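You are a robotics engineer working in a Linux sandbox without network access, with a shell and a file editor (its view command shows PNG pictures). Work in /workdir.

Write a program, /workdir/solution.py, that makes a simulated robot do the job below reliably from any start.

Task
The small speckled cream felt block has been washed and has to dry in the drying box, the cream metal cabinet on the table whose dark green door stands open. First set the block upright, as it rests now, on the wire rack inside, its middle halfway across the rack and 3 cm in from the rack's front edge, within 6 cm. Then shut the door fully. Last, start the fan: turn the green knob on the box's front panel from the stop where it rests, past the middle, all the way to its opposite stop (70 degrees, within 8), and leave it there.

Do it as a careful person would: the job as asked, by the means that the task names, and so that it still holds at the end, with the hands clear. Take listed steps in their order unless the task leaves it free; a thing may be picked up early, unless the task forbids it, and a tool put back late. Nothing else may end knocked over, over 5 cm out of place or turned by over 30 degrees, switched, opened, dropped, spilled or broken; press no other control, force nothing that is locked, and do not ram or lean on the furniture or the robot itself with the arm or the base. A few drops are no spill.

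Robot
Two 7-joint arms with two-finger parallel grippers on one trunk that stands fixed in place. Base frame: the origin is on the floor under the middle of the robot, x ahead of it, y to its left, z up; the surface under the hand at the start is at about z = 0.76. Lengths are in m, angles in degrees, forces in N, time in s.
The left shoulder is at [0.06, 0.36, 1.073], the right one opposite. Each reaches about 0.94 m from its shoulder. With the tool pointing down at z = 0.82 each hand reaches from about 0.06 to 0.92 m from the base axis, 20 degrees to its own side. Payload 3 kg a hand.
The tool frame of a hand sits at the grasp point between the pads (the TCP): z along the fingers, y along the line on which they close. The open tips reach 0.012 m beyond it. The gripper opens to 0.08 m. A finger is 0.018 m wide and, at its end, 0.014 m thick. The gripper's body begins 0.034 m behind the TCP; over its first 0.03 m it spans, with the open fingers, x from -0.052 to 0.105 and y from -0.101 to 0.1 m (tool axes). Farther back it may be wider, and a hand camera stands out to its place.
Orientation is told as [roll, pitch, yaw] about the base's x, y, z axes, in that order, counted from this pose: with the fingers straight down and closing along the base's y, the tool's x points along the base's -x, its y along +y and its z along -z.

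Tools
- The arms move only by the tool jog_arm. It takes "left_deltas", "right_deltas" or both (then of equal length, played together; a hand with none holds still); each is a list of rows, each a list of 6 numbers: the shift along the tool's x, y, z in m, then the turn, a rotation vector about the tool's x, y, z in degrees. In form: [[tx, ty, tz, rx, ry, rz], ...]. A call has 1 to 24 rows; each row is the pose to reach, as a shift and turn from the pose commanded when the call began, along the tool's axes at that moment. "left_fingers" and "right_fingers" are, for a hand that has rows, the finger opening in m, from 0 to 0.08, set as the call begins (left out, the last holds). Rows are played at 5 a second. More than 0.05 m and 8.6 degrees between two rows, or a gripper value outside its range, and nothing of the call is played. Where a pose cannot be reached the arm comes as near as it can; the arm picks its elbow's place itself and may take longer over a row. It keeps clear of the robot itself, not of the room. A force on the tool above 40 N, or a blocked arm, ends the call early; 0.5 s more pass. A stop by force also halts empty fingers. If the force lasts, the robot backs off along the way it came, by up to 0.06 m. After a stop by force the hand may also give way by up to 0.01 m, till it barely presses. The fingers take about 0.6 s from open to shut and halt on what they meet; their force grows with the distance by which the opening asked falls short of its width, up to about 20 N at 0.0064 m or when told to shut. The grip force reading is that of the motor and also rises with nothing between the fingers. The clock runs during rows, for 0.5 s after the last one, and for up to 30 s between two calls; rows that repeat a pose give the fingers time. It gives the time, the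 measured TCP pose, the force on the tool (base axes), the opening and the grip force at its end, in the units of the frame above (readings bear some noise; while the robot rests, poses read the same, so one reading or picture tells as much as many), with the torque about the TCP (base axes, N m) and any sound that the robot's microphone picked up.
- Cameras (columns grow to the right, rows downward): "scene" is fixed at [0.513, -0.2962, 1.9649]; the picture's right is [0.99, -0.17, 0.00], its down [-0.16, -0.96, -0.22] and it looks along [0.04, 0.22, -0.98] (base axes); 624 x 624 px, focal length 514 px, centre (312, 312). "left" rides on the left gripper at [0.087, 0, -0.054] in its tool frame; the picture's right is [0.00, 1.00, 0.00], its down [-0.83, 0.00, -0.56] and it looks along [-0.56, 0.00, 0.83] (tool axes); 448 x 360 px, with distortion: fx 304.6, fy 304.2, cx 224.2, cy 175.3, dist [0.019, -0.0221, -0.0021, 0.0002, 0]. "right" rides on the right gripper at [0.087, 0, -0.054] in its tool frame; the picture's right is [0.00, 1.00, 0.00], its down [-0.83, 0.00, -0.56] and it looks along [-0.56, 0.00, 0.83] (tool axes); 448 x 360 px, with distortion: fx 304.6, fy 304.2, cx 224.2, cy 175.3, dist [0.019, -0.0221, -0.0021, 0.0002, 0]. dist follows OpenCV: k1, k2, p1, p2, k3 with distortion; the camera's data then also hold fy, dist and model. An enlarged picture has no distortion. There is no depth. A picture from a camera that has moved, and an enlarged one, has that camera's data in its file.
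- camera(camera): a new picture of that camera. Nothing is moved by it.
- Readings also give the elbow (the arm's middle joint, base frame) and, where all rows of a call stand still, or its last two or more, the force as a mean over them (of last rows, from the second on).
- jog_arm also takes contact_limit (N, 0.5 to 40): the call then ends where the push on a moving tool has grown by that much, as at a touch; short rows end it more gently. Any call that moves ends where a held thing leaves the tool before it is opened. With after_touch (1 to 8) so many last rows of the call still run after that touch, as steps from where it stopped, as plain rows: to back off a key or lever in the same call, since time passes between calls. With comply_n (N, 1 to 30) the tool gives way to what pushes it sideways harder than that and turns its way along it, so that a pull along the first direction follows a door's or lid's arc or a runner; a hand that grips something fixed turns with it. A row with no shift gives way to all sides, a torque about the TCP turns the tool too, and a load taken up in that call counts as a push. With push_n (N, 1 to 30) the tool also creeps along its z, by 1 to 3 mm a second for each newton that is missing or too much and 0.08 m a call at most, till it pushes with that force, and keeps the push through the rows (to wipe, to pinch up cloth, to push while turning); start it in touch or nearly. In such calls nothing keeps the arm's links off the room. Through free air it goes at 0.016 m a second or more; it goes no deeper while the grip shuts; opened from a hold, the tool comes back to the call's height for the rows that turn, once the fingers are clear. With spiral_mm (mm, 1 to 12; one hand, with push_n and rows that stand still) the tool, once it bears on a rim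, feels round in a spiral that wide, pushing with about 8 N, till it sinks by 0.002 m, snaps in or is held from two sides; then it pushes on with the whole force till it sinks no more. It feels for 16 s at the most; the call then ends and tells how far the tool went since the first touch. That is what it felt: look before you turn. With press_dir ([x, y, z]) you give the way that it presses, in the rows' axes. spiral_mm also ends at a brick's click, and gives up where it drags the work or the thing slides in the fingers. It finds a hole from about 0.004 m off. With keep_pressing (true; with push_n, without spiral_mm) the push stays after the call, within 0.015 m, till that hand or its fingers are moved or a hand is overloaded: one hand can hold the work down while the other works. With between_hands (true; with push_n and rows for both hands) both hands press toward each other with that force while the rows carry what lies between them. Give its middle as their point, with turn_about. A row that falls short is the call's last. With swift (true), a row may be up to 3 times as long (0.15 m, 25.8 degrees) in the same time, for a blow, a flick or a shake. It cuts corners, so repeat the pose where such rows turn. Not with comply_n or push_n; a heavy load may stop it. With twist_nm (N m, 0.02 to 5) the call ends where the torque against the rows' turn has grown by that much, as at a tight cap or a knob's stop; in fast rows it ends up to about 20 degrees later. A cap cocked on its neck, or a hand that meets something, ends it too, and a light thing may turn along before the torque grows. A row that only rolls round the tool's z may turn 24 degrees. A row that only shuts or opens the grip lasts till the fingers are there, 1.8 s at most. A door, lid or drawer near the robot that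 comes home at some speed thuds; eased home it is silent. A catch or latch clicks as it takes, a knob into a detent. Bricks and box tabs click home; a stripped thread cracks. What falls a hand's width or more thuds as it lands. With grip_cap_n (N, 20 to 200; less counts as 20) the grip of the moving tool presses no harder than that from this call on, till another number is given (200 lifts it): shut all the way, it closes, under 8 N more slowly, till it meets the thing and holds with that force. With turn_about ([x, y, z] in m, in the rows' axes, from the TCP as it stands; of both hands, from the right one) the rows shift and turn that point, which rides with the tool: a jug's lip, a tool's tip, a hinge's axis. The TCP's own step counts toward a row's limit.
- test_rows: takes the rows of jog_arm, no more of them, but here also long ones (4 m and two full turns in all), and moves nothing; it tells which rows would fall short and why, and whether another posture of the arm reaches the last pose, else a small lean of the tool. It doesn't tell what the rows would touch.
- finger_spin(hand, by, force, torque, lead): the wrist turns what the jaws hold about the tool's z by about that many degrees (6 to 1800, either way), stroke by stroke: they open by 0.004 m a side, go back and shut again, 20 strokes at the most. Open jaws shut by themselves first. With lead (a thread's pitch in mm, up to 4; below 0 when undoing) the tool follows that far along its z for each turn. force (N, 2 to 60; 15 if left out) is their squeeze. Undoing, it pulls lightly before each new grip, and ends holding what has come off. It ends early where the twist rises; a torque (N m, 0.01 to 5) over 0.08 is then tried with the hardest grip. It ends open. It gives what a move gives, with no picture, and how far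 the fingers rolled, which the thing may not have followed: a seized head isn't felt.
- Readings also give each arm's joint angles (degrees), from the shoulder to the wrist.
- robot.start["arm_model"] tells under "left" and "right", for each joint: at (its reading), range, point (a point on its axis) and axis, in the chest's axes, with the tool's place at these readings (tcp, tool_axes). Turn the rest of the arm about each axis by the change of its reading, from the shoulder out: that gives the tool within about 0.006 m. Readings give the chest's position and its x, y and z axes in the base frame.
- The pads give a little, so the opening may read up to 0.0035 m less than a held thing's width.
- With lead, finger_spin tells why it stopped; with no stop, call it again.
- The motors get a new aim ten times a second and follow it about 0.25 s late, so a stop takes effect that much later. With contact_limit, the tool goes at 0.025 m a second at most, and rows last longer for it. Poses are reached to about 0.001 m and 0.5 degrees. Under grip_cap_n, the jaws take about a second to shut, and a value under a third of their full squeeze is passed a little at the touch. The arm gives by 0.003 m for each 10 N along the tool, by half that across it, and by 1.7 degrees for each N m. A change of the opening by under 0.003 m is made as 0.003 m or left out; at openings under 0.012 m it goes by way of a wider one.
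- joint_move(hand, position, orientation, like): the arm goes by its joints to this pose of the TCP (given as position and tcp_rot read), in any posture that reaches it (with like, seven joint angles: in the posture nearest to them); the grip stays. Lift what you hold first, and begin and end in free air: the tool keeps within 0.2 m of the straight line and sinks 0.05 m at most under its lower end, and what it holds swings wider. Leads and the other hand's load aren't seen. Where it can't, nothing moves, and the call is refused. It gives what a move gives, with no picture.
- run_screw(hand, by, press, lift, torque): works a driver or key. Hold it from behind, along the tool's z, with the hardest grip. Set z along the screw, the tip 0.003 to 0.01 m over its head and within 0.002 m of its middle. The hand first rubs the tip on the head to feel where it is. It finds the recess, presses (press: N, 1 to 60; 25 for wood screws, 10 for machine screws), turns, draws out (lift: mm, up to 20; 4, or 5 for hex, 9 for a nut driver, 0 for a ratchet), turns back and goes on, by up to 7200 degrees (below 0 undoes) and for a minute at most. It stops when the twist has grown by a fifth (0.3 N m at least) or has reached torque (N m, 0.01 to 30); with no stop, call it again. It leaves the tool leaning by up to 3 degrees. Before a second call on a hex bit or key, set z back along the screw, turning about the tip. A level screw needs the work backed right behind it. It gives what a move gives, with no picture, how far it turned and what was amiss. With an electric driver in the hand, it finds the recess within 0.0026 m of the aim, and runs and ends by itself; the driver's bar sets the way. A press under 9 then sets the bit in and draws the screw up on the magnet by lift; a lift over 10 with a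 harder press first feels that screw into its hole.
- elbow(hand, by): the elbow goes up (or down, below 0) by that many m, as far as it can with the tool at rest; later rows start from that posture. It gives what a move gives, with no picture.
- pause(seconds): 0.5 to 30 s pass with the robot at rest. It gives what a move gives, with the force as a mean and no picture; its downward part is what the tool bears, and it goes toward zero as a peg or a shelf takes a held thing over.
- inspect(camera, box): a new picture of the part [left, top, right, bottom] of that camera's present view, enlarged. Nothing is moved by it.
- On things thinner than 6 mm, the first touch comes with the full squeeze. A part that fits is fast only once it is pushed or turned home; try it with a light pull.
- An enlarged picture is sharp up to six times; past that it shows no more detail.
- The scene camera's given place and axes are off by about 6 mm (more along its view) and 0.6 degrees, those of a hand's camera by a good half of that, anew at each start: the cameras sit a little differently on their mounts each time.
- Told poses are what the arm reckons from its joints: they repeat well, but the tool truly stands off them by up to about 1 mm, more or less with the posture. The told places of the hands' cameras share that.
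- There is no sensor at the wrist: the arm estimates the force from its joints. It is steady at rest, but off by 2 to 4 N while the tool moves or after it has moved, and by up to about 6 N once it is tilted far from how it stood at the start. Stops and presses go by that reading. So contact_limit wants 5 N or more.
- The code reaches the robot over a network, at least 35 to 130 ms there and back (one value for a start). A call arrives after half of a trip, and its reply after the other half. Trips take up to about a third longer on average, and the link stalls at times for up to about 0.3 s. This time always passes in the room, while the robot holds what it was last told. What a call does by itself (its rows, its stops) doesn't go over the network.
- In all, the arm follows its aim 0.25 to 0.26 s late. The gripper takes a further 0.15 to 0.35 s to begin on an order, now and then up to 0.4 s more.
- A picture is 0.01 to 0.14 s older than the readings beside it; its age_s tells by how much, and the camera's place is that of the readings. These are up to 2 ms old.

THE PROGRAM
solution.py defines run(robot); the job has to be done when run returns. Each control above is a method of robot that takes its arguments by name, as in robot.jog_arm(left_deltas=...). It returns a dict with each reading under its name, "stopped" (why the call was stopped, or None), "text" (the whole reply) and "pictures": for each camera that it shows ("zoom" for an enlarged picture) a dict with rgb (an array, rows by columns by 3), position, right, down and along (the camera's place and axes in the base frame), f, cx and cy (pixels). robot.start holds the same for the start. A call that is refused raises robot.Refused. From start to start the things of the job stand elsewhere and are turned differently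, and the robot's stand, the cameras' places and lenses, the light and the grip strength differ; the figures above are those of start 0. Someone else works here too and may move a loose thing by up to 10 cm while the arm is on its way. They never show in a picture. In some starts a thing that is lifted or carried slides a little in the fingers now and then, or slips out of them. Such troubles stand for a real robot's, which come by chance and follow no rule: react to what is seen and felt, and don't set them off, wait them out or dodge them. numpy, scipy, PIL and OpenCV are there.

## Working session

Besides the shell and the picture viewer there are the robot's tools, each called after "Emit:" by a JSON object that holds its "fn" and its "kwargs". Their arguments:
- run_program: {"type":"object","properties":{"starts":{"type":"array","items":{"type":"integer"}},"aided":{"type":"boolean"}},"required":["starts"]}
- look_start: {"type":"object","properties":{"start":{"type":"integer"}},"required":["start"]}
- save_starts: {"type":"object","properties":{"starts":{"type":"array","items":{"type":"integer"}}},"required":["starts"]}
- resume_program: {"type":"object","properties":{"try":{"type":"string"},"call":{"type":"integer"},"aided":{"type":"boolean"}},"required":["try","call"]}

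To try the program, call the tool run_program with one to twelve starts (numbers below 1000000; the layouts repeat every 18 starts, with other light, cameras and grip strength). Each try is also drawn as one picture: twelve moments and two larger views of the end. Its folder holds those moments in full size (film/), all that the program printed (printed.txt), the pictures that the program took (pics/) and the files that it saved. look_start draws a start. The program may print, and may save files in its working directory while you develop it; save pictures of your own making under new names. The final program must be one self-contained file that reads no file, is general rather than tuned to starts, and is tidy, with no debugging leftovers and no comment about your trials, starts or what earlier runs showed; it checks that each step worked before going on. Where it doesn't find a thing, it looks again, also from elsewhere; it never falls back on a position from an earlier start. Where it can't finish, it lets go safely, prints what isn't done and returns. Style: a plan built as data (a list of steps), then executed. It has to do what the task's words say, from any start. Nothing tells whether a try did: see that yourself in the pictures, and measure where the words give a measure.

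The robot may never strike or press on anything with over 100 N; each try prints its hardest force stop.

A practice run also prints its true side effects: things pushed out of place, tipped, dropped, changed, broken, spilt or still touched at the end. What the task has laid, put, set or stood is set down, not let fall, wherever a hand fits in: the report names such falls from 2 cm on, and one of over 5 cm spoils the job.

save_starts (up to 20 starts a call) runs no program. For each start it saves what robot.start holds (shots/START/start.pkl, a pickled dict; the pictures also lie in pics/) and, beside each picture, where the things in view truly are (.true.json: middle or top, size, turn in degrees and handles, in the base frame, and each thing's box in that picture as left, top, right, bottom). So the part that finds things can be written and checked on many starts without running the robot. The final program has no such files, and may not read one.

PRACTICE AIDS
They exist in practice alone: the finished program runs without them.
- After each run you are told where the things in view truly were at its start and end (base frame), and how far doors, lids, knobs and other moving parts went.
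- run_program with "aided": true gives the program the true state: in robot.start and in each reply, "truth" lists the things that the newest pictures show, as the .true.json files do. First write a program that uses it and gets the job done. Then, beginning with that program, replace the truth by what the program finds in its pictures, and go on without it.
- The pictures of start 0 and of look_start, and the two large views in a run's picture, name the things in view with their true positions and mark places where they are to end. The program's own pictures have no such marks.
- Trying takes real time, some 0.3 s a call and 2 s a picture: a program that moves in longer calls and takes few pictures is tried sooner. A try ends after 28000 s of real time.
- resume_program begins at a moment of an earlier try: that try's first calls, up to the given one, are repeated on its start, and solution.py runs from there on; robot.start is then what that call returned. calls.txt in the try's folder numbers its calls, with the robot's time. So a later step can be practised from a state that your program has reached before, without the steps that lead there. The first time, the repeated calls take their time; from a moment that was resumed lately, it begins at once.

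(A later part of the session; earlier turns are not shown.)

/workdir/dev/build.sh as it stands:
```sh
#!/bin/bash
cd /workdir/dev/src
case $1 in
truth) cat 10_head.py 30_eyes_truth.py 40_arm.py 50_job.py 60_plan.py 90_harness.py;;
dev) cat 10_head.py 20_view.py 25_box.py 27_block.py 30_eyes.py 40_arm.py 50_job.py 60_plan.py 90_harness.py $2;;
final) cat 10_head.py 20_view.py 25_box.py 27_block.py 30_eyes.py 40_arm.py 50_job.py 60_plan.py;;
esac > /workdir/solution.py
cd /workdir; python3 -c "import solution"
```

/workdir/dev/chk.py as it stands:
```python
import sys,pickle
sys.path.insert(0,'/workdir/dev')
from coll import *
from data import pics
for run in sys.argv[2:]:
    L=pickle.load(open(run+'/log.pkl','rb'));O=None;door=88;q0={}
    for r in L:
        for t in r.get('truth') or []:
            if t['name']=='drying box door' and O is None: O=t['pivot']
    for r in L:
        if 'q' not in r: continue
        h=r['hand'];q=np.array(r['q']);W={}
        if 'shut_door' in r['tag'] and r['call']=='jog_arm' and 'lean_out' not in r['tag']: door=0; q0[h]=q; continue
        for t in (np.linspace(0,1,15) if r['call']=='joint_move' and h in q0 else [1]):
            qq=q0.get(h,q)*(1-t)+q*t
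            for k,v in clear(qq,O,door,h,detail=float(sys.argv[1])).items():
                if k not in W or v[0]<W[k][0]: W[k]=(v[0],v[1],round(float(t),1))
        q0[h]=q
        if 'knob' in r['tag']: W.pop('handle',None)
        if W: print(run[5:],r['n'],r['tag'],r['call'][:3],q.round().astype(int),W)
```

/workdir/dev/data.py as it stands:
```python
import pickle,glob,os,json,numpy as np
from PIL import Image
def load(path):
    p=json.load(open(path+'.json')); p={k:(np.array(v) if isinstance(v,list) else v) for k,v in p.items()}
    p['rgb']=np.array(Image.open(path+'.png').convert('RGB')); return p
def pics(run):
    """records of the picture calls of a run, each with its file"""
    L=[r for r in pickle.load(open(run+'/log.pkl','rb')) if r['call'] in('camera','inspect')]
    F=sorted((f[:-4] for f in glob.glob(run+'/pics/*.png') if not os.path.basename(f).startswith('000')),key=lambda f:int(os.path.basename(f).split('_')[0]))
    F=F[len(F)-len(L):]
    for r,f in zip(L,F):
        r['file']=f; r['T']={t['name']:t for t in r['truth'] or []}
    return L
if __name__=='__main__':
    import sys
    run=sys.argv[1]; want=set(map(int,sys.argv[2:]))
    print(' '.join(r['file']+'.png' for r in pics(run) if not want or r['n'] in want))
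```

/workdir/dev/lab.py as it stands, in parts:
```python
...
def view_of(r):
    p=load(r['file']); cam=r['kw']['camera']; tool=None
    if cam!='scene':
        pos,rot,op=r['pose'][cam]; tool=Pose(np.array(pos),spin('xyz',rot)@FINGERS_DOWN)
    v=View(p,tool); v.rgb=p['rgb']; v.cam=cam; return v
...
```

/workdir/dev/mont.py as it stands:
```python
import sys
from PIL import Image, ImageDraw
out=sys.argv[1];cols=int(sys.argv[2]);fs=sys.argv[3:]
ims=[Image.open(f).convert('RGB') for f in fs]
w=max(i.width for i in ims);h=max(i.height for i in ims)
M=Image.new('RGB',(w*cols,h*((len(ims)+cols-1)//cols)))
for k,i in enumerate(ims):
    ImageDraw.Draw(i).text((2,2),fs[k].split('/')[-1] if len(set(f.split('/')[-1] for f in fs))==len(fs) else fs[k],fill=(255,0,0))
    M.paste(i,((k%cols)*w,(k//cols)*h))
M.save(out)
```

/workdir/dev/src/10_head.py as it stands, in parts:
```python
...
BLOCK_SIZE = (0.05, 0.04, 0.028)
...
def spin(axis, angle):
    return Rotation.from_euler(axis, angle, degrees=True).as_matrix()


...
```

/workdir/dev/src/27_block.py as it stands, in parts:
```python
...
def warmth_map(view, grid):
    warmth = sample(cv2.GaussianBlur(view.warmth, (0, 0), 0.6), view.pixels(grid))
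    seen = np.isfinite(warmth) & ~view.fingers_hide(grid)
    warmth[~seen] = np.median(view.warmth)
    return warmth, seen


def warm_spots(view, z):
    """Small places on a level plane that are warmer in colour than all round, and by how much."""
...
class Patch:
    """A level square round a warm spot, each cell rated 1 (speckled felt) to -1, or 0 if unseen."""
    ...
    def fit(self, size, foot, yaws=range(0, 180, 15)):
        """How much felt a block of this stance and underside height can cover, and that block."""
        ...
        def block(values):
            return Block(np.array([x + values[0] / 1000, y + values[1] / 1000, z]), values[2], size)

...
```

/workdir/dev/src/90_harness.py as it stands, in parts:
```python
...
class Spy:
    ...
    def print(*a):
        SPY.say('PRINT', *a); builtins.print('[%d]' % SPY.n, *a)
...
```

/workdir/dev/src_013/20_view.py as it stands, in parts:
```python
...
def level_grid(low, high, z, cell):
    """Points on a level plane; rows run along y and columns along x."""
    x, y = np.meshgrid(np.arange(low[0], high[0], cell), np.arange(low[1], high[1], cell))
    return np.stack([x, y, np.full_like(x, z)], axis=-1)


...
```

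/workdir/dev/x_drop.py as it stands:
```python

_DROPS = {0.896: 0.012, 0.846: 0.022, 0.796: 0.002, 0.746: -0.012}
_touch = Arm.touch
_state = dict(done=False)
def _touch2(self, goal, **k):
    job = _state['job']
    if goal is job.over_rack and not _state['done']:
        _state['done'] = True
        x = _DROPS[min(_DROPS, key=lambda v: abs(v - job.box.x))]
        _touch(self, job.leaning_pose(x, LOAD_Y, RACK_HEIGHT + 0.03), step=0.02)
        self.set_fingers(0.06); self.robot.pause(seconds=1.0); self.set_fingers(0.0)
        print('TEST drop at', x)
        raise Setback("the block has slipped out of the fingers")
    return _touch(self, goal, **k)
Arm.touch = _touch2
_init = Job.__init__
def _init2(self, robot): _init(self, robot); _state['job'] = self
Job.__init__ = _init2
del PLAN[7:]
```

Emit:
{"fn": "run_program", "kwargs": {"starts": [4,9,13,16], "aided": true}}

```text
start 4: the program ran to its end; ended at 124 s after 152 calls; force stops 0; side effects: none; picture: runs/016_start4/film.png
truly, at the start (base frame, m): felt block middle [0.567, 0.348, 0.774], turned 91.0 degrees; drying box rack top [1.02, -0.22, 0.802], turned -90.0 degrees; drying box door middle [0.752, -0.092, 0.887], turned to 88.0 degrees (shut 0.0, open 110.0); drying box knob middle [0.894, -0.404, 0.84], turned to -35.0 degrees (shut -35.0, open 35.0); wooden plaque middle [0.695, 0.12, 0.768], turned -81.0 degrees
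truly, at the end (base frame, m): felt block middle [0.828, -0.291, 0.774], turned 105.0 degrees; drying box door middle [0.752, -0.092, 0.887], turned to 88.0 degrees (shut 0.0, open 110.0); drying box knob middle [0.894, -0.404, 0.84], turned to -35.0 degrees (shut -35.0, open 35.0); drying box cord middle [0.871, -0.54, 0.791]; drying box plug middle [0.82, -0.598, 0.92], turned 180.0 degrees; drying box fan middle [1.161, -0.215, 0.895], turned to 0.0 degrees (shut 0.0, open 360.0); sponge middle [0.85, 0.045, 0.776]; old plaque middle [0.47, 0.615, 0.769], turned -90.0 degrees; cork facing middle [0.47, 0.45, 0.761], turned -90.0 degrees; wooden plaque middle [0.695, 0.12, 0.768], turned -81.0 degrees
truly, parts that move: drying box door turns from 0 (shut) to 110 (open) degrees: 88 at the start, 88 to 88 on the way, 88 at the end; drying box knob turns from -35 (shut) to 35 (open) degrees: -35 at the start, -35 to -35 on the way, -35 at the end; drying box fan turns from 0 (shut) to 360 (open) degrees: 0 at the start, 0 to 0 on the way, 0 at the end
[9] TEST look 1 None found
[13] TEST look 2 None found
[22] TEST look 3 right not found
[31] TEST look 4 right not found
[40] TEST look 5 right not found
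[49] TEST look 6 right not found
[58] TEST look 7 right not found
[65] TEST look 8 right not found
[69] TEST look 9 left found
[72] TEST look 10 left found
[72] Could not find the block: the felt block is not to be seen.
[77] TEST offset [-0.  1.]
[112] Could not bring the block to the box: the block has slipped out of the fingers.
[130] Could not bring the block to the box: the block has slipped out of the fingers.
[152] The block is on the rack, the door is shut and the knob is at its far stop.
calls 152 sim time 123.8 cpu 9

start 9: the program ran to its end; ended at 79 s after 125 calls; force stops 0; side effects: none; picture: runs/016_start9/film.png
truly, at the start (base frame, m): felt block middle [0.425, -0.064, 0.774], turned 32.0 degrees; drying box rack top [0.87, -0.47, 0.802], turned -90.0 degrees; drying box door middle [0.602, -0.342, 0.887], turned to 88.0 degrees (shut 0.0, open 110.0); drying box knob middle [0.744, -0.654, 0.84], turned to -35.0 degrees (shut -35.0, open 35.0); wooden plaque middle [0.545, -0.13, 0.768], turned -81.0 degrees; berry coaster middle [0.555, 0.055, 0.767], turned -10.0 degrees; blue flower coaster middle [0.52, 0.165, 0.767], turned -50.0 degrees; cork facing middle [0.32, 0.2, 0.761], turned -90.0 degrees; wax tin middle [0.7, -0.005, 0.77], turned -90.0 degrees; mixing cup middle [0.682, 0.108, 0.795], turned -90.0 degrees; sponge middle [0.7, -0.205, 0.776]
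truly, at the end (base frame, m): felt block middle [0.679, -0.543, 0.774], turned 15.0 degrees; drying box door middle [0.602, -0.342, 0.887], turned to 88.0 degrees (shut 0.0, open 110.0); drying box cord middle [0.722, -0.79, 0.791]; drying box fan middle [1.011, -0.465, 0.895], turned to 0.0 degrees (shut 0.0, open 360.0); sponge middle [0.7, -0.205, 0.776]; 34 mm flat brush middle [0.428, 0.502, 0.774], turned -155.0 degrees; berry print dish middle [0.397, 0.699, 0.781], turned -90.0 degrees; woven mat middle [0.42, 0.69, 0.764], turned -94.0 degrees; old plaque middle [0.32, 0.365, 0.769], turned -90.0 degrees; wooden plaque middle [0.545, -0.13, 0.768], turned -81.0 degrees
truly, parts that move: drying box door turns from 0 (shut) to 110 (open) degrees: 88 at the start, 88 to 88 on the way, 88 at the end; drying box knob turns from -35 (shut) to 35 (open) degrees: -35 at the start, -35 to -35 on the way, -35 at the end; drying box fan turns from 0 (shut) to 360 (open) degrees: 0 at the start, 0 to 0 on the way, 0 at the end
[10] TEST look 1 None found
[14] TEST look 2 None found
[23] TEST look 3 right not found
[32] TEST look 4 right not found
[41] TEST look 5 right not found
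[50] TEST look 6 right not found
[59] TEST look 7 right not found
[62] TEST look 8 right found
[72] TEST look 9 left not found
[81] TEST look 10 left not found
[81] Could not find the block: the felt block is not to be seen.
[85] TEST offset [ 0. -1.]
[105] Could not bring the block to the box: the block has slipped out of the fingers.
[125] The block is on the rack, the door is shut and the knob is at its far stop.
calls 125 sim time 78.8 cpu 7

start 13: the program ran to its end; ended at 97 s after 136 calls; force stops 0; side effects: none; picture: runs/016_start13/film.png
truly, at the start (base frame, m): felt block middle [0.483, -0.038, 0.774], turned -173.0 degrees; drying box rack top [0.92, -0.52, 0.802], turned -90.0 degrees; drying box door middle [0.652, -0.392, 0.887], turned to 88.0 degrees (shut 0.0, open 110.0); drying box knob middle [0.794, -0.704, 0.84], turned to -35.0 degrees (shut -35.0, open 35.0); berry coaster middle [0.605, 0.005, 0.767], turned -10.0 degrees; blue flower coaster middle [0.57, 0.115, 0.767], turned -50.0 degrees; mixing cup middle [0.732, 0.058, 0.795], turned -90.0 degrees; wooden plaque middle [0.595, -0.18, 0.768], turned -81.0 degrees; wax tin middle [0.75, -0.055, 0.77], turned -90.0 degrees; paint cup middle [0.72, 0.15, 0.79], turned -90.0 degrees; plain coaster middle [0.595, 0.24, 0.767], turned -90.0 degrees; cork facing middle [0.37, 0.15, 0.761], turned -90.0 degrees; bead bowl middle [0.85, 0.04, 0.783], turned -90.0 degrees; bead jar lid middle [0.87, 0.16, 0.847], turned -90.0 degrees; sponge middle [0.75, -0.255, 0.776]
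truly, at the end (base frame, m): felt block middle [0.728, -0.593, 0.774], turned -166.0 degrees; drying box door middle [0.652, -0.392, 0.887], turned to 88.0 degrees (shut 0.0, open 110.0); drying box knob middle [0.794, -0.704, 0.84], turned to -35.0 degrees (shut -35.0, open 35.0); drying box cord middle [0.772, -0.84, 0.791]; drying box plug middle [0.72, -0.898, 0.92], turned -180.0 degrees; sponge middle [0.75, -0.255, 0.776]; 34 mm flat brush middle [0.478, 0.452, 0.774], turned -155.0 degrees; berry print dish middle [0.447, 0.649, 0.781], turned -90.0 degrees; woven mat middle [0.47, 0.64, 0.764], turned -94.0 degrees; wooden plaque middle [0.595, -0.18, 0.768], turned -81.0 degrees; twist of napkin middle [0.566, 0.649, 0.77], turned -90.0 degrees
truly, parts that move: drying box door turns from 0 (shut) to 110 (open) degrees: 88 at the start, 88 to 88 on the way, 88 at the end; drying box knob turns from -35 (shut) to 35 (open) degrees: -35 at the start, -35 to -35 on the way, -35 at the end
[8] TEST look 1 None found
[11] TEST look 2 None found
[20] TEST look 3 right not found
[29] TEST look 4 right not found
[38] TEST look 5 right not found
[47] TEST look 6 right not found
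[50] TEST look 7 right found
[53] TEST look 8 right found
[63] TEST look 9 left not found
[72] TEST look 10 left not found
[72] Could not find the block: the felt block is not to be seen.
[75] TEST offset [ 1. -0.]
[85] Could not bring the block to the box: the block is no longer where it was.
[110] Could not bring the block to the box: the block has slipped out of the fingers.
[136] The block is on the rack, the door is shut and the knob is at its far stop.
calls 136 sim time 97.2 cpu 8

start 16: the program ran to its end; ended at 62 s after 103 calls; force stops 0; side effects: none; picture: runs/016_start16/film.png
truly, at the start (base frame, m): felt block middle [0.434, 0.111, 0.774], turned 134.0 degrees; drying box rack top [0.97, -0.27, 0.802], turned -90.0 degrees; drying box door middle [0.702, -0.142, 0.887], turned to 88.0 degrees (shut 0.0, open 110.0); drying box knob middle [0.844, -0.454, 0.84], turned to -35.0 degrees (shut -35.0, open 35.0); wooden plaque middle [0.645, 0.07, 0.768], turned -81.0 degrees; sponge middle [0.8, -0.005, 0.776]; berry coaster middle [0.655, 0.255, 0.767], turned -10.0 degrees; drying box plug middle [0.77, -0.648, 0.92], turned -180.0 degrees
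truly, at the end (base frame, m): felt block middle [0.776, -0.34, 0.774], turned -165.0 degrees; drying box rack top [0.97, -0.27, 0.802], turned -90.0 degrees; drying box door middle [0.702, -0.142, 0.887], turned to 88.0 degrees (shut 0.0, open 110.0); drying box knob middle [0.844, -0.454, 0.84], turned to -35.0 degrees (shut -35.0, open 35.0); drying box plug middle [0.77, -0.648, 0.92], turned -180.0 degrees; drying box cord middle [0.822, -0.59, 0.791]; old plaque middle [0.42, 0.565, 0.769], turned -90.0 degrees; cork facing middle [0.42, 0.4, 0.761], turned -90.0 degrees
truly, parts that move: drying box door turns from 0 (shut) to 110 (open) degrees: 88 at the start, 88 to 88 on the way, 88 at the end; drying box knob turns from -35 (shut) to 35 (open) degrees: -35 at the start, -35 to -35 on the way, -35 at the end
[10] TEST look 1 None found
[13] TEST look 2 None found
[22] TEST look 3 right not found
[31] TEST look 4 right not found
[40] TEST look 5 right not found
[49] TEST look 6 right not found
[58] TEST look 7 right not found
[64] TEST look 8 right found
[74] TEST look 9 left not found
[77] TEST look 10 left found
[77] Could not find the block: the felt block is not to be seen.
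[80] TEST offset [ 0. -1.]
[99] Could not bring the block to the box: the block has slipped out of the fingers.
[103] The block is on the rack, the door is shut and the knob is at its far stop.
calls 103 sim time 61.7 cpu 6
```

```bash
cd /workdir; python3 dev/chk.py 0.03 runs/016_start* | cut -c1-200 | head; sed -i 's/0.846: 0.022/0.846: 0.017/' dev/x_drop.py; dev/build.sh dev ../x_drop.py
```

```text
016_start13 129 carry:887<stage_block:903 jog [-19  23  -6 132   6  25 -35] {'door': (0.029, 'l5', 1.0)}
016_start13 130 carry:887<stage_block:903 jog [-18  34  -4 113   4  33 -35] {'door': (0.029, 'l5', 1.0)}
016_start13 132 set_down:765<carry:888 jog [-17  51  -3  86   3  43 -36] {'door': (0.028, 'l5', 1.0)}
016_start13 134 set_down:766<carry:888 jog [-17  51  -3  86   3  43 -36] {'door': (0.028, 'l5', 1.0)}
016_start9 102 carry:887<stage_block:903 jog [ -4  17 -17 144  14  20 -39] {'door': (0.028, 'l5', 1.0)}
```

Emit:
{"fn": "run_program", "kwargs": {"starts": [9,13,12,5], "aided": true}}

```text
start 9: the program ran to its end; ended at 99 s after 82 calls; force stops 0; side effects: none; picture: runs/017_start9/film.png
truly, at the start (base frame, m): felt block middle [0.425, -0.064, 0.774], turned 32.0 degrees; drying box rack top [0.87, -0.47, 0.802], turned -90.0 degrees; drying box door middle [0.602, -0.342, 0.887], turned to 88.0 degrees (shut 0.0, open 110.0); drying box knob middle [0.744, -0.654, 0.84], turned to -35.0 degrees (shut -35.0, open 35.0); wooden plaque middle [0.545, -0.13, 0.768], turned -81.0 degrees; berry coaster middle [0.555, 0.055, 0.767], turned -10.0 degrees; blue flower coaster middle [0.52, 0.165, 0.767], turned -50.0 degrees; cork facing middle [0.32, 0.2, 0.761], turned -90.0 degrees; wax tin middle [0.7, -0.005, 0.77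], turned -90.0 degrees; mixing cup middle [0.682, 0.108, 0.795], turned -90.0 degrees; sponge middle [0.7, -0.205, 0.776]
truly, at the end (base frame, m): felt block middle [0.808, -0.466, 0.816], turned 15.0 degrees; drying box rack top [0.87, -0.47, 0.802], turned -90.0 degrees; drying box door middle [0.602, -0.342, 0.887], turned to 88.0 degrees (shut 0.0, open 110.0); drying box knob middle [0.744, -0.654, 0.84], turned to -35.0 degrees (shut -35.0, open 35.0); drying box fan middle [1.011, -0.465, 0.895], turned to 0.0 degrees (shut 0.0, open 360.0); sponge middle [0.7, -0.205, 0.776]; drying box cord middle [0.722, -0.79, 0.791]; wooden plaque middle [0.545, -0.13, 0.768], turned -81.0 degrees; press plate middle [0.97, -0.1, 0.829], slid to -0.0 (shut 0.0, open 0.014); press ram middle [0.97, -0.1, 0.861], slid to 0.0 (shut 0.0, open 0.036)
truly, parts that move: drying box door turns from 0 (shut) to 110 (open) degrees: 88 at the start, 88 to 88 on the way, 88 at the end; drying box knob turns from -35 (shut) to 35 (open) degrees: -35 at the start, -35 to -35 on the way, -35 at the end; drying box fan turns from 0 (shut) to 360 (open) degrees: 0 at the start, 0 to 0 on the way, 0 at the end; press plate slides from 0 (shut) to 14 (open) mm: -0 at the start, -0 to -0 on the way, -0 at the end; press ram slides from 0 (shut) to 36 (open) mm: 0 at the start, 0 to 0 on the way, 0 at the end; press screw turns from 0 (shut) to 1620 (open) degrees: 0 at the start, 0 to 0 on the way, 0 at the end
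[48] Could not set the block on the rack: the block has slipped out of the fingers.
[63] Could not set the block on the rack: the block has slid in the fingers.
[82] The block is on the rack, the door is shut and the knob is at its far stop.
calls 82 sim time 99.2 cpu 7

start 13: the program ran to its end; ended at 111 s after 85 calls; force stops 0; side effects: wax pad tipped; picture: runs/017_start13/film.png
truly, at the start (base frame, m): felt block middle [0.483, -0.038, 0.774], turned -173.0 degrees; drying box rack top [0.92, -0.52, 0.802], turned -90.0 degrees; drying box door middle [0.652, -0.392, 0.887], turned to 88.0 degrees (shut 0.0, open 110.0); drying box knob middle [0.794, -0.704, 0.84], turned to -35.0 degrees (shut -35.0, open 35.0); berry coaster middle [0.605, 0.005, 0.767], turned -10.0 degrees; blue flower coaster middle [0.57, 0.115, 0.767], turned -50.0 degrees; mixing cup middle [0.732, 0.058, 0.795], turned -90.0 degrees; wooden plaque middle [0.595, -0.18, 0.768], turned -81.0 degrees; wax tin middle [0.75, -0.055, 0.77], turned -90.0 degrees; paint cup middle [0.72, 0.15, 0.79], turned -90.0 degrees; plain coaster middle [0.595, 0.24, 0.767], turned -90.0 degrees; cork facing middle [0.37, 0.15, 0.761], turned -90.0 degrees; bead bowl middle [0.85, 0.04, 0.783], turned -90.0 degrees; bead jar lid middle [0.87, 0.16, 0.847], turned -90.0 degrees; sponge middle [0.75, -0.255, 0.776]
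truly, at the end (base frame, m): 
truly, parts that move: drying box door turns from 0 (shut) to 110 (open) degrees: 88 at the start, 88 to 88 on the way, 88 at the end; drying box knob turns from -35 (shut) to 35 (open) degrees: -35 at the start, -35 to -35 on the way, -35 at the end; press plate slides from 0 (shut) to 14 (open) mm: -0 at the start, -0 to -0 on the way, -0 at the end; press ram slides from 0 (shut) to 36 (open) mm: 0 at the start, 0 to 0 on the way, 0 at the end; press screw turns from 0 (shut) to 1620 (open) degrees: 0 at the start, 0 to 0 on the way, 0 at the end
[20] Could not bring the block to the box: the block has slipped out of the fingers.
[64] TEST drop at 0.002
[64] Could not set the block on the rack: the block has slipped out of the fingers.
[85] The block is on the rack, the door is shut and the knob is at its far stop.
calls 85 sim time 111.2 cpu 7

start 12: the program ran to its end; ended at 149 s after 109 calls; force stops 0; side effects: none; picture: runs/017_start12/film.png
truly, at the start (base frame, m): felt block middle [0.38, 0.015, 0.774], turned 53.0 degrees; drying box door middle [0.752, -0.292, 0.887], turned to 88.0 degrees (shut 0.0, open 110.0); drying box knob middle [0.894, -0.604, 0.84], turned to -35.0 degrees (shut -35.0, open 35.0); wooden plaque middle [0.695, -0.08, 0.768], turned -81.0 degrees; cork facing middle [0.47, 0.25, 0.761], turned -90.0 degrees; berry coaster middle [0.705, 0.105, 0.767], turned -10.0 degrees
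truly, at the end (base frame, m): felt block middle [0.957, -0.413, 0.816], turned 14.0 degrees; drying box rack top [1.02, -0.42, 0.802], turned -90.0 degrees; drying box door middle [0.752, -0.292, 0.887], turned to 88.0 degrees (shut 0.0, open 110.0); drying box knob middle [0.894, -0.604, 0.84], turned to -35.0 degrees (shut -35.0, open 35.0); drying box fan middle [1.161, -0.415, 0.895], turned to 0.0 degrees (shut 0.0, open 360.0); sponge middle [0.85, -0.155, 0.776]; drying box cord middle [0.872, -0.74, 0.791]; drying box plug middle [0.82, -0.798, 0.92], turned -180.0 degrees; wooden plaque middle [0.695, -0.08, 0.768], turned -81.0 degrees; old plaque middle [0.47, 0.415, 0.769], turned -90.0 degrees; 34 mm flat brush middle [0.578, 0.552, 0.774], turned -155.0 degrees; press plate middle [1.12, -0.05, 0.829], slid to -0.0 (shut 0.0, open 0.014)
truly, parts that move: drying box door turns from 0 (shut) to 110 (open) degrees: 88 at the start, 88 to 88 on the way, 88 at the end; drying box knob turns from -35 (shut) to 35 (open) degrees: -35 at the start, -35 to -35 on the way, -35 at the end; drying box fan turns from 0 (shut) to 360 (open) degrees: 0 at the start, 0 to 0 on the way, 0 at the end; press plate slides from 0 (shut) to 14 (open) mm: -0 at the start, -0 to -0 on the way, -0 at the end; press screw turns from 0 (shut) to 1620 (open) degrees: 0 at the start, 0 to 0 on the way, 0 at the end
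[35] Could not aim at the block: the right hand has fallen short.
[53] TEST drop at 0.012
[53] Could not set the block on the rack: the block has slipped out of the fingers.
[86] Could not stand the block upright: the right hand has fallen short.
[109] The block is on the rack, the door is shut and the knob is at its far stop.
calls 109 sim time 149.2 cpu 13

start 5: the program ran to its end; ended at 94 s after 78 calls; force stops 0; side effects: none; picture: runs/017_start5/film.png
truly, at the start (base frame, m): felt block middle [0.417, 0.081, 0.774], turned -66.0 degrees; drying box rack top [0.97, -0.17, 0.802], turned -90.0 degrees; drying box door middle [0.702, -0.042, 0.887], turned to 88.0 degrees (shut 0.0, open 110.0); drying box knob middle [0.844, -0.354, 0.84], turned to -35.0 degrees (shut -35.0, open 35.0); drying box plug middle [0.77, -0.548, 0.92], turned 180.0 degrees; wooden plaque middle [0.645, 0.17, 0.768], turned -81.0 degrees; drying box cord middle [0.821, -0.49, 0.791]; sponge middle [0.8, 0.095, 0.776]; berry coaster middle [0.655, 0.355, 0.767], turned -10.0 degrees; wax tin middle [0.8, 0.295, 0.77], turned -90.0 degrees
truly, at the end (base frame, m): felt block middle [0.91, -0.162, 0.816], turned -75.0 degrees; drying box rack top [0.97, -0.17, 0.802], turned -90.0 degrees; drying box door middle [0.702, -0.042, 0.887], turned to 88.0 degrees (shut 0.0, open 110.0); drying box knob middle [0.844, -0.354, 0.84], turned to -35.0 degrees (shut -35.0, open 35.0); drying box fan middle [1.111, -0.165, 0.895], turned to 0.0 degrees (shut 0.0, open 360.0); sponge middle [0.8, 0.095, 0.776]; drying box cord middle [0.821, -0.49, 0.791]; drying box plug middle [0.77, -0.548, 0.92], turned 180.0 degrees; cork facing middle [0.42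, 0.5, 0.761], turned -90.0 degrees; wooden plaque middle [0.645, 0.17, 0.768], turned -81.0 degrees; old plaque middle [0.42, 0.665, 0.769], turned -90.0 degrees; press plate middle [1.07, 0.2, 0.829], slid to -0.0 (shut 0.0, open 0.014); press ram middle [1.07, 0.2, 0.861], slid to 0.0 (shut 0.0, open 0.036)
truly, parts that move: drying box door turns from 0 (shut) to 110 (open) degrees: 88 at the start, 88 to 88 on the way, 88 at the end; drying box knob turns from -35 (shut) to 35 (open) degrees: -35 at the start, -35 to -35 on the way, -35 at the end; drying box fan turns from 0 (shut) to 360 (open) degrees: 0 at the start, 0 to 0 on the way, 0 at the end; press plate slides from 0 (shut) to 14 (open) mm: -0 at the start, -0 to -0 on the way, -0 at the end; press ram slides from 0 (shut) to 36 (open) mm: 0 at the start, 0 to 0 on the way, 0 at the end; press screw turns from 0 (shut) to 1620 (open) degrees: 0 at the start, 0 to 0 on the way, 0 at the end
[59] TEST drop at 0.017
[59] Could not set the block on the rack: the block has slipped out of the fingers.
[78] The block is on the rack, the door is shut and the knob is at its far stop.
calls 78 sim time 93.5 cpu 7
```

```bash
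cd /workdir; sed -n '/TEST drop/,$p' runs/017_start13/log.txt | cut -c1-170; echo; grep -B5 -A3 "fallen short" runs/017_start12/log.txt | cut -c1-200;  sed -n '/slipped/,$p' runs/017_start9/log.txt | cut -c1-170 | grep -E "EYES|PRINT"; grep -B2 "slipped" runs/017_start9/log.txt | cut -c1-170; sed -n '/TEST drop/,$p' runs/017_start5/log.txt | cut -c1-170 | grep EYES; python3 dev/mont.py /tmp/m.png 3 $(python3 dev/data.py runs/017_start13 | tr ' ' '\n' | tail -6)
```

```text
      PRINT TEST drop at 0.002
      PRINT Could not set the block on the rack: the block has slipped out of the fingers.
 65 set_down:766<aim_at_block:976      jog t=86 r [ 0.8   -0.516  0.832] [ -56   65   47   93  -60   10 -179] F[0.2, -0.1, -1.3] op 0.0799 
 66 aim_at_block:978                   jog t=87 r [ 0.766 -0.524  0.821] [ -59   62   43  100  -63    6 -176] F[-0.1, -0.8, 0.8] op 0.0799 
 67 see_block:828<aim_at_block:979     camera {'camera': 'right'}
      EYES find_block [ 0.746 -0.524  0.774] yaw 1  local [-0.052 -0.143  0.014] ERR [-0. -1.  0.] -1 tilt 180
 68 aim_at_block:978                   jog t=89 r [ 0.703 -0.524  0.821] [ -26   42    0  112  -60  -20 -145] F[0.9, -1.8, 0.3] op 0.0799 
 69 see_block:828<aim_at_block:979     camera {'camera': 'right'}
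      EYES find_block [ 0.746 -0.523  0.774] yaw 2  local [-0.052 -0.143  0.014] ERR [-0. -0.  0.] 0 tilt 180
 70 aim_at_block:984                   jog t=91 r [ 0.684 -0.531  0.821] [ -24   41   -3  116  -59  -23 -146] F[1.3, -1.4, -0.2] op 0.0799 
 71 aim_at_block:985                   camera {'camera': 'right'}
      EYES top 0.787 truth [0.76, 0.788]
      EYES gauge_block [ 0.746 -0.523  0.774] yaw 2  local [-0.052 -0.143  0.014] ERR [-0. -0.  0.] 0 tilt 180
 72 take_leaning:989<load_block:1011   jog t=93 r [ 0.703 -0.525  0.821] [ -28   43    1  112  -63  -20 -143] F[1.0, 0.0, -0.5] op 0.0799 
 73 take_leaning:990<load_block:1011   jog t=96 r [ 0.737 -0.525  0.777] [ -27   52    3  101  -62  -18 -144] F[-0.2, 0.1, 1.0] op 0.0799 
 74 close_on_block:855<take_leaning:992 jog t=98 r [ 0.737 -0.524  0.777] [ -27   52    2  101  -62  -18 -144] F[0.0, 0.1, 1.3] op 0.0393 
 75 load_block:1019                    jog t=99 r [ 0.753 -0.515  0.832] [ -60   59   44  103  -65    6 -173] F[1.0, -0.9, -0.1] op 0.0393 
 76 load_block:1020                    camera {'camera': 'right'}
      EYES held_block_foot 0.815 truth [0.815, 0.843]
 77 load_block:1023                    jog t=104 r [ 0.854 -0.515  0.833] [ -51   73   50   79  -58   18 -184] F[1.3, -0.9, 0.1] op 0.0393 
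 78 set_down:765<load_block:1027       jog t=106 r [ 0.854 -0.515  0.82 ] [ -50   74   49   78  -58   17 -185] F[0.8, -0.6, 0.4] op 0.0393 ['stopped in row 3 (right hand)
 79 pause op 0.0799 0.0393
 80 set_down:766<load_block:1027       jog t=108 r [ 0.854 -0.515  0.819] [ -50   74   49   78  -58   16 -185] F[0.5, -0.4, -0.6] op 0.0794 
 81 set_down:766<aim_at_block:976      jog t=109 r [ 0.854 -0.515  0.819] [ -50   74   49   78  -58   16 -185] F[0.5, -0.3, -0.5] op 0.0794 
 82 aim_at_block:978<load_block:1030   jog t=110 r [ 0.82  -0.524  0.835] [ -56   69   49   88  -59   14 -183] F[1.9, -0.5, -0.1] op 0.0794 
 83 see_block:828<aim_at_block:979     camera {'camera': 'right'}
      EYES find_block [ 0.864 -0.514  0.816] yaw 15  local [ 0.066 -0.133  0.056]
 84 aim_at_block:984<load_block:1030   jog t=111 r [ 0.801 -0.529  0.835] [ -58   66   48   92  -60   12 -182] F[1.0, 0.9, -1.0] op 0.0794 
 85 aim_at_block:985<load_block:1030   camera {'camera': 'right'}
      EYES top 0.831 truth [0.815, 0.843]
      EYES gauge_block [ 0.864 -0.514  0.816] yaw 15  local [ 0.066 -0.133  0.056]
      PRINT The block is on the rack, the door is shut and the knob is at its far stop.

 32 set_down:766<carry:888             jog t=39 r [ 0.827 -0.492  0.794] [ -4  65 -10  57  11  58 -29] F[-0.8, 1.4, 1.0] op 0.0799 
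 33 carry:889<stage_block:903          jog t=40 r [ 0.827 -0.492  0.884] [ -4  56 -10  60  10  65 -29] F[1.0, 1.2, -0.3] op 0.0799 
 34 see_block:828<carry:890            camera {'camera': 'right'}
      EYES find_block [ 0.827 -0.491  0.774] yaw 15  local [-0.07  -0.21   0.014] ERR [-1. -0.  0.] -0 tilt 0
 35 withdraw:775<travel:785            jog t=43 r [ 0.826 -0.491  1.074] [ -7  57  -9  30   8  93 -26] F[-1.3, 1.4, -0.9] op 0.0799 ['right hand out of reach, approached as far as the arm can: row 6 (
      PRINT Could not aim at the block: the right hand has fallen short.
 36 find_block:820                     camera {'camera': 'right'}
 37 find_block:820                     inspect {'camera': 'right', 'box': [129, 0, 310, 145]}
      EYES find_block [ 0.827 -0.492  0.774] yaw 15  local [-0.07  -0.21   0.014] ERR [-1. -1.  0.] 0 tilt 0
--
 83 set_down:766<carry:888             jog t=112 r [ 0.827 -0.492  0.776] [-10  67   0  56   0  57 -25] F[-0.1, 0.9, 0.8] op 0.0795 
 84 carry:889<stage_block:903          jog t=114 r [ 0.827 -0.492  0.866] [-10  57   0  60   0  63 -25] F[0.2, 1.5, 0.5] op 0.0795 
 85 see_block:828<carry:890            camera {'camera': 'right'}
      EYES find_block [ 0.828 -0.491  0.774] yaw 15  local [-0.069 -0.21   0.014] ERR [-0.  0.  0.] -0 tilt 0
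 86 withdraw:775<travel:785            jog t=117 r [ 0.825 -0.491  1.077] [-10  56   0  31   0  93 -25] F[0.3, 2.8, 0.5] op 0.0795 ['right hand out of reach, approached as far as the arm can: row 6 (r
      PRINT Could not stand the block upright: the right hand has fallen short.
 87 find_block:820                     camera {'camera': 'right'}
 88 find_block:820                     inspect {'camera': 'right', 'box': [130, 0, 309, 144]}
      EYES find_block [ 0.827 -0.491  0.774] yaw 15  local [-0.069 -0.21   0.014] ERR [-1. -0.  0.] -0 tilt 0
      PRINT Could not set the block on the rack: the block has slipped out of the fingers.
      EYES find_block [ 0.688 -0.474  0.774] yaw 16  local [-0.058 -0.141  0.014] ERR [ 2. -1.  0.] 0 tilt 0
      EYES find_block [ 0.689 -0.474  0.774] yaw 16  local [-0.058 -0.14   0.014] ERR [ 3. -1.  0.] 0 tilt 0
      EYES top 0.79 truth [0.76, 0.788]
      EYES gauge_block [ 0.689 -0.474  0.774] yaw 16  local [-0.058 -0.14   0.014] ERR [ 3. -1.  0.] 0 tilt 0
      EYES held_block_foot 0.805 truth [0.799, 0.83]
      PRINT Could not set the block on the rack: the block has slid in the fingers.
      EYES find_block [ 0.709 -0.467  0.774] yaw 16  local [-0.037 -0.133  0.014] ERR [ 2. -1.  0.] 1 tilt 0
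      EYES top 0.79 truth [0.76, 0.788]
      EYES gauge_block [ 0.709 -0.467  0.774] yaw 16  local [-0.037 -0.133  0.014] ERR [ 2. -1.  0.] 1 tilt 0
      EYES held_block_foot 0.817 truth [0.814, 0.842]
      EYES find_block [ 0.812 -0.466  0.816] yaw 14  local [ 0.065 -0.133  0.056] ERR [ 4. -0.  0.] -1 tilt 0
      EYES top 0.831 truth [0.802, 0.83]
      EYES gauge_block [ 0.812 -0.466  0.816] yaw 14  local [ 0.065 -0.133  0.056] ERR [ 4. -0.  0.] -1 tilt 0
      PRINT The block is on the rack, the door is shut and the knob is at its far stop.
 47 load_block:1023                    jog t=59 r [ 0.718 -0.468  0.833] [ -45   46   26  113  -62  -10 -161] F[1.3, 1.5, 1.0] op 0.0088 ['stopped in row 2 (right hand): 
 48 pause op 0.08 0.0
      PRINT Could not set the block on the rack: the block has slipped out of the fingers.
      EYES find_block [ 0.873 -0.165  0.816] yaw 105  local [ 0.026 -0.133  0.056] ERR [ 2. -2.  0.] -0 tilt 0
      EYES top 0.832 truth [0.802, 0.83]
      EYES gauge_block [ 0.873 -0.165  0.816] yaw 105  local [ 0.026 -0.133  0.056] ERR [ 2. -2.  0.] -0 tilt 0
      EYES held_block_foot 0.817 truth [0.814, 0.842]
      EYES find_block [ 0.912 -0.163  0.816] yaw 104  local [ 0.065 -0.132  0.056] ERR [ 2. -1.  0.] -1 tilt 0
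      EYES top 0.83 truth [0.802, 0.83]
      EYES gauge_block [ 0.912 -0.163  0.816] yaw 104  local [ 0.065 -0.132  0.056] ERR [ 2. -1.  0.] -1 tilt 0
```

View /tmp/m.png

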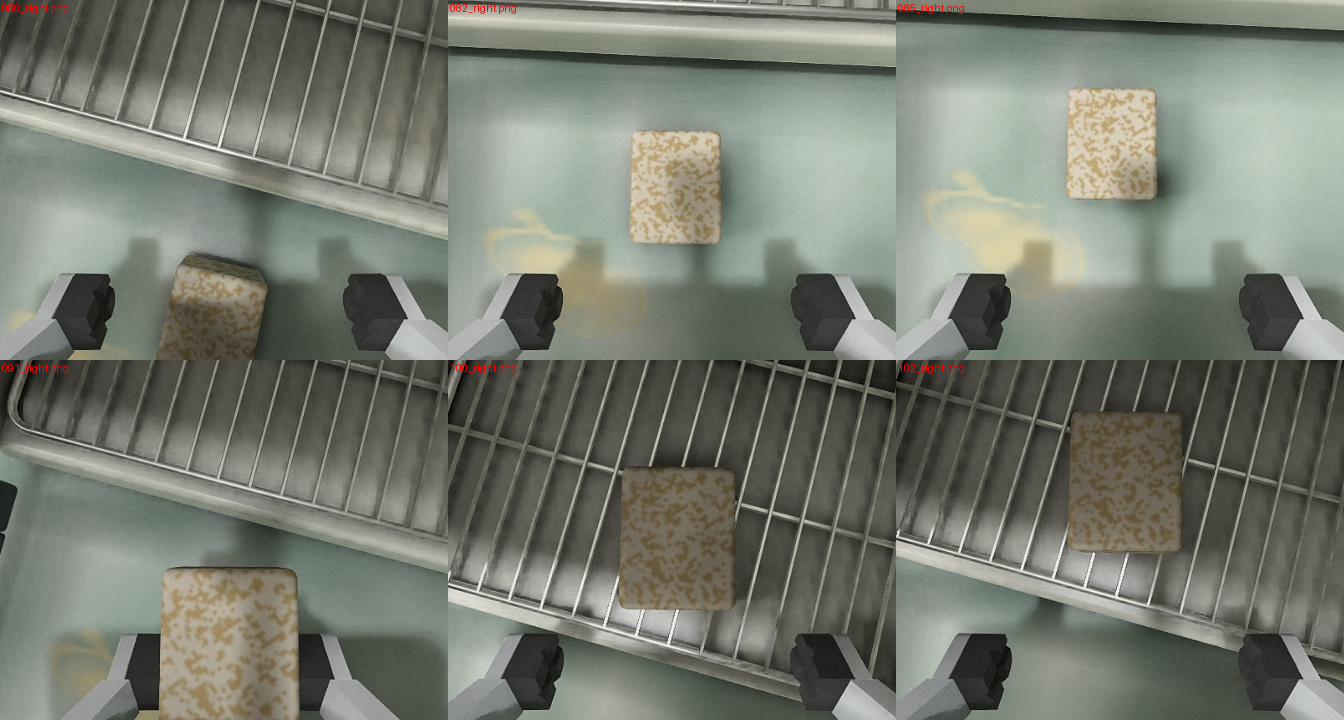

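```bash
cd /workdir; cat > dev/v11.py <<'E'
from lab import *
def face(view, block, half):
    local = level_grid(-np.array(half), np.array(half), block.size[2] / 2, 0.0005)
    w = warmth_map(view, block.centre + local @ spin("z", block.yaw).T)[0]
    return cv2.GaussianBlur(w,(0,0),1) - cv2.GaussianBlur(w, (0, 0), 6)
ims=[]
for run in sys.argv[1:]:
    P=pics(run); ref=None; out=[]
    for r in P:
        b=r['T'].get('felt block')
        if r['call']!='camera' or r['kw']['camera']=='scene' or not b or 'see_block' not in r['tag'] or b['tilt']==90: continue
        v=view_of(r); c=np.array(b['centre']); foot=b['foot_top_z'][0]
        if v.focus[0]/np.linalg.norm(c-v.place)<1400: continue
        sp=[s for s,_ in warm_spots(v,foot+0.021) if np.linalg.norm((s-c)[:2])<0.03]
        if not sp: continue
        blk=Patch(v,sp[0]).fit(BLOCK_SIZE,foot)[1]
        if ref is None: ref=face(v,blk,(0.019,0.014)); ims.append(ref); continue
        f=face(v,blk,(0.023,0.018))
        s=max(cv2.matchTemplate(f,np.ascontiguousarray(t),cv2.TM_CCOEFF_NORMED).max() for t in (ref,ref[::-1,::-1]))
        m=max(cv2.matchTemplate(f,np.ascontiguousarray(t),cv2.TM_CCOEFF_NORMED).max() for t in (ref[::-1],ref[:,::-1]))
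        out.append('%d%s %.2f/%.2f'%(r['n'],'FLIP' if b['tilt'] else '',s,m))
    print(run[-11:],'  '.join(out))
E
cd dev; python3 v11.py ../runs/017* ../runs/015* ../runs/013*
```

```text
017_start12 34 0.97/0.21  42 0.96/0.21  75 0.97/0.22  85 0.96/0.21  93 0.96/0.21  107 0.96/0.20
017_start13 30 0.98/0.21  47 0.97/0.21  53 0.96/0.22  67FLIP 0.14/0.15  69FLIP 0.15/0.15
/017_start5 42 0.96/0.20  48 0.98/0.20  62 0.96/0.20  76 0.95/0.22
/017_start9 33 0.97/0.22  39 0.98/0.21  51 0.97/0.21  53 0.97/0.21  66 0.96/0.21  80 0.96/0.22
/015_start0 38 0.97/0.19  54 0.98/0.20  65 0.97/0.21  71 0.95/0.20  104 0.98/0.20  114 0.96/0.22  120 0.95/0.21  134 0.95/0.20
015_start11 34 0.98/0.19  51 0.98/0.20  64 0.96/0.18  70 0.94/0.18  105 0.97/0.21  115 0.97/0.20  121 0.93/0.20  134 0.94/0.20  148 0.97/0.19
/015_start3 32 0.97/0.20  38 0.95/0.21  48 0.95/0.21  81 0.98/0.21  91 0.97/0.21  97 0.95/0.21  111 0.96/0.21
013_start31 34 0.97/0.17  51 0.95/0.18  57 0.93/0.17  69 0.93/0.18
013_start41 30 0.95/0.17  36 0.95/0.19  48 0.92/0.19
013_start50 33 0.99/0.21  39 0.94/0.19  51 0.95/0.20
013_start51 32 0.97/0.18  38 0.97/0.18  50 0.95/0.17
013_start52 32 0.97/0.21  49 0.97/0.21  55 0.96/0.20  67 0.96/0.20
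013_start54 33 0.97/0.22  39 0.97/0.20  50 0.97/0.21  61 0.97/0.21  71 0.96/0.21
013_start57 33 0.96/0.17  50 0.94/0.20  56 0.94/0.18  68 0.97/0.19
013_start62 28 0.97/0.21  36 0.98/0.20  51 0.97/0.20  72 0.96/0.20  84 0.96/0.21
```

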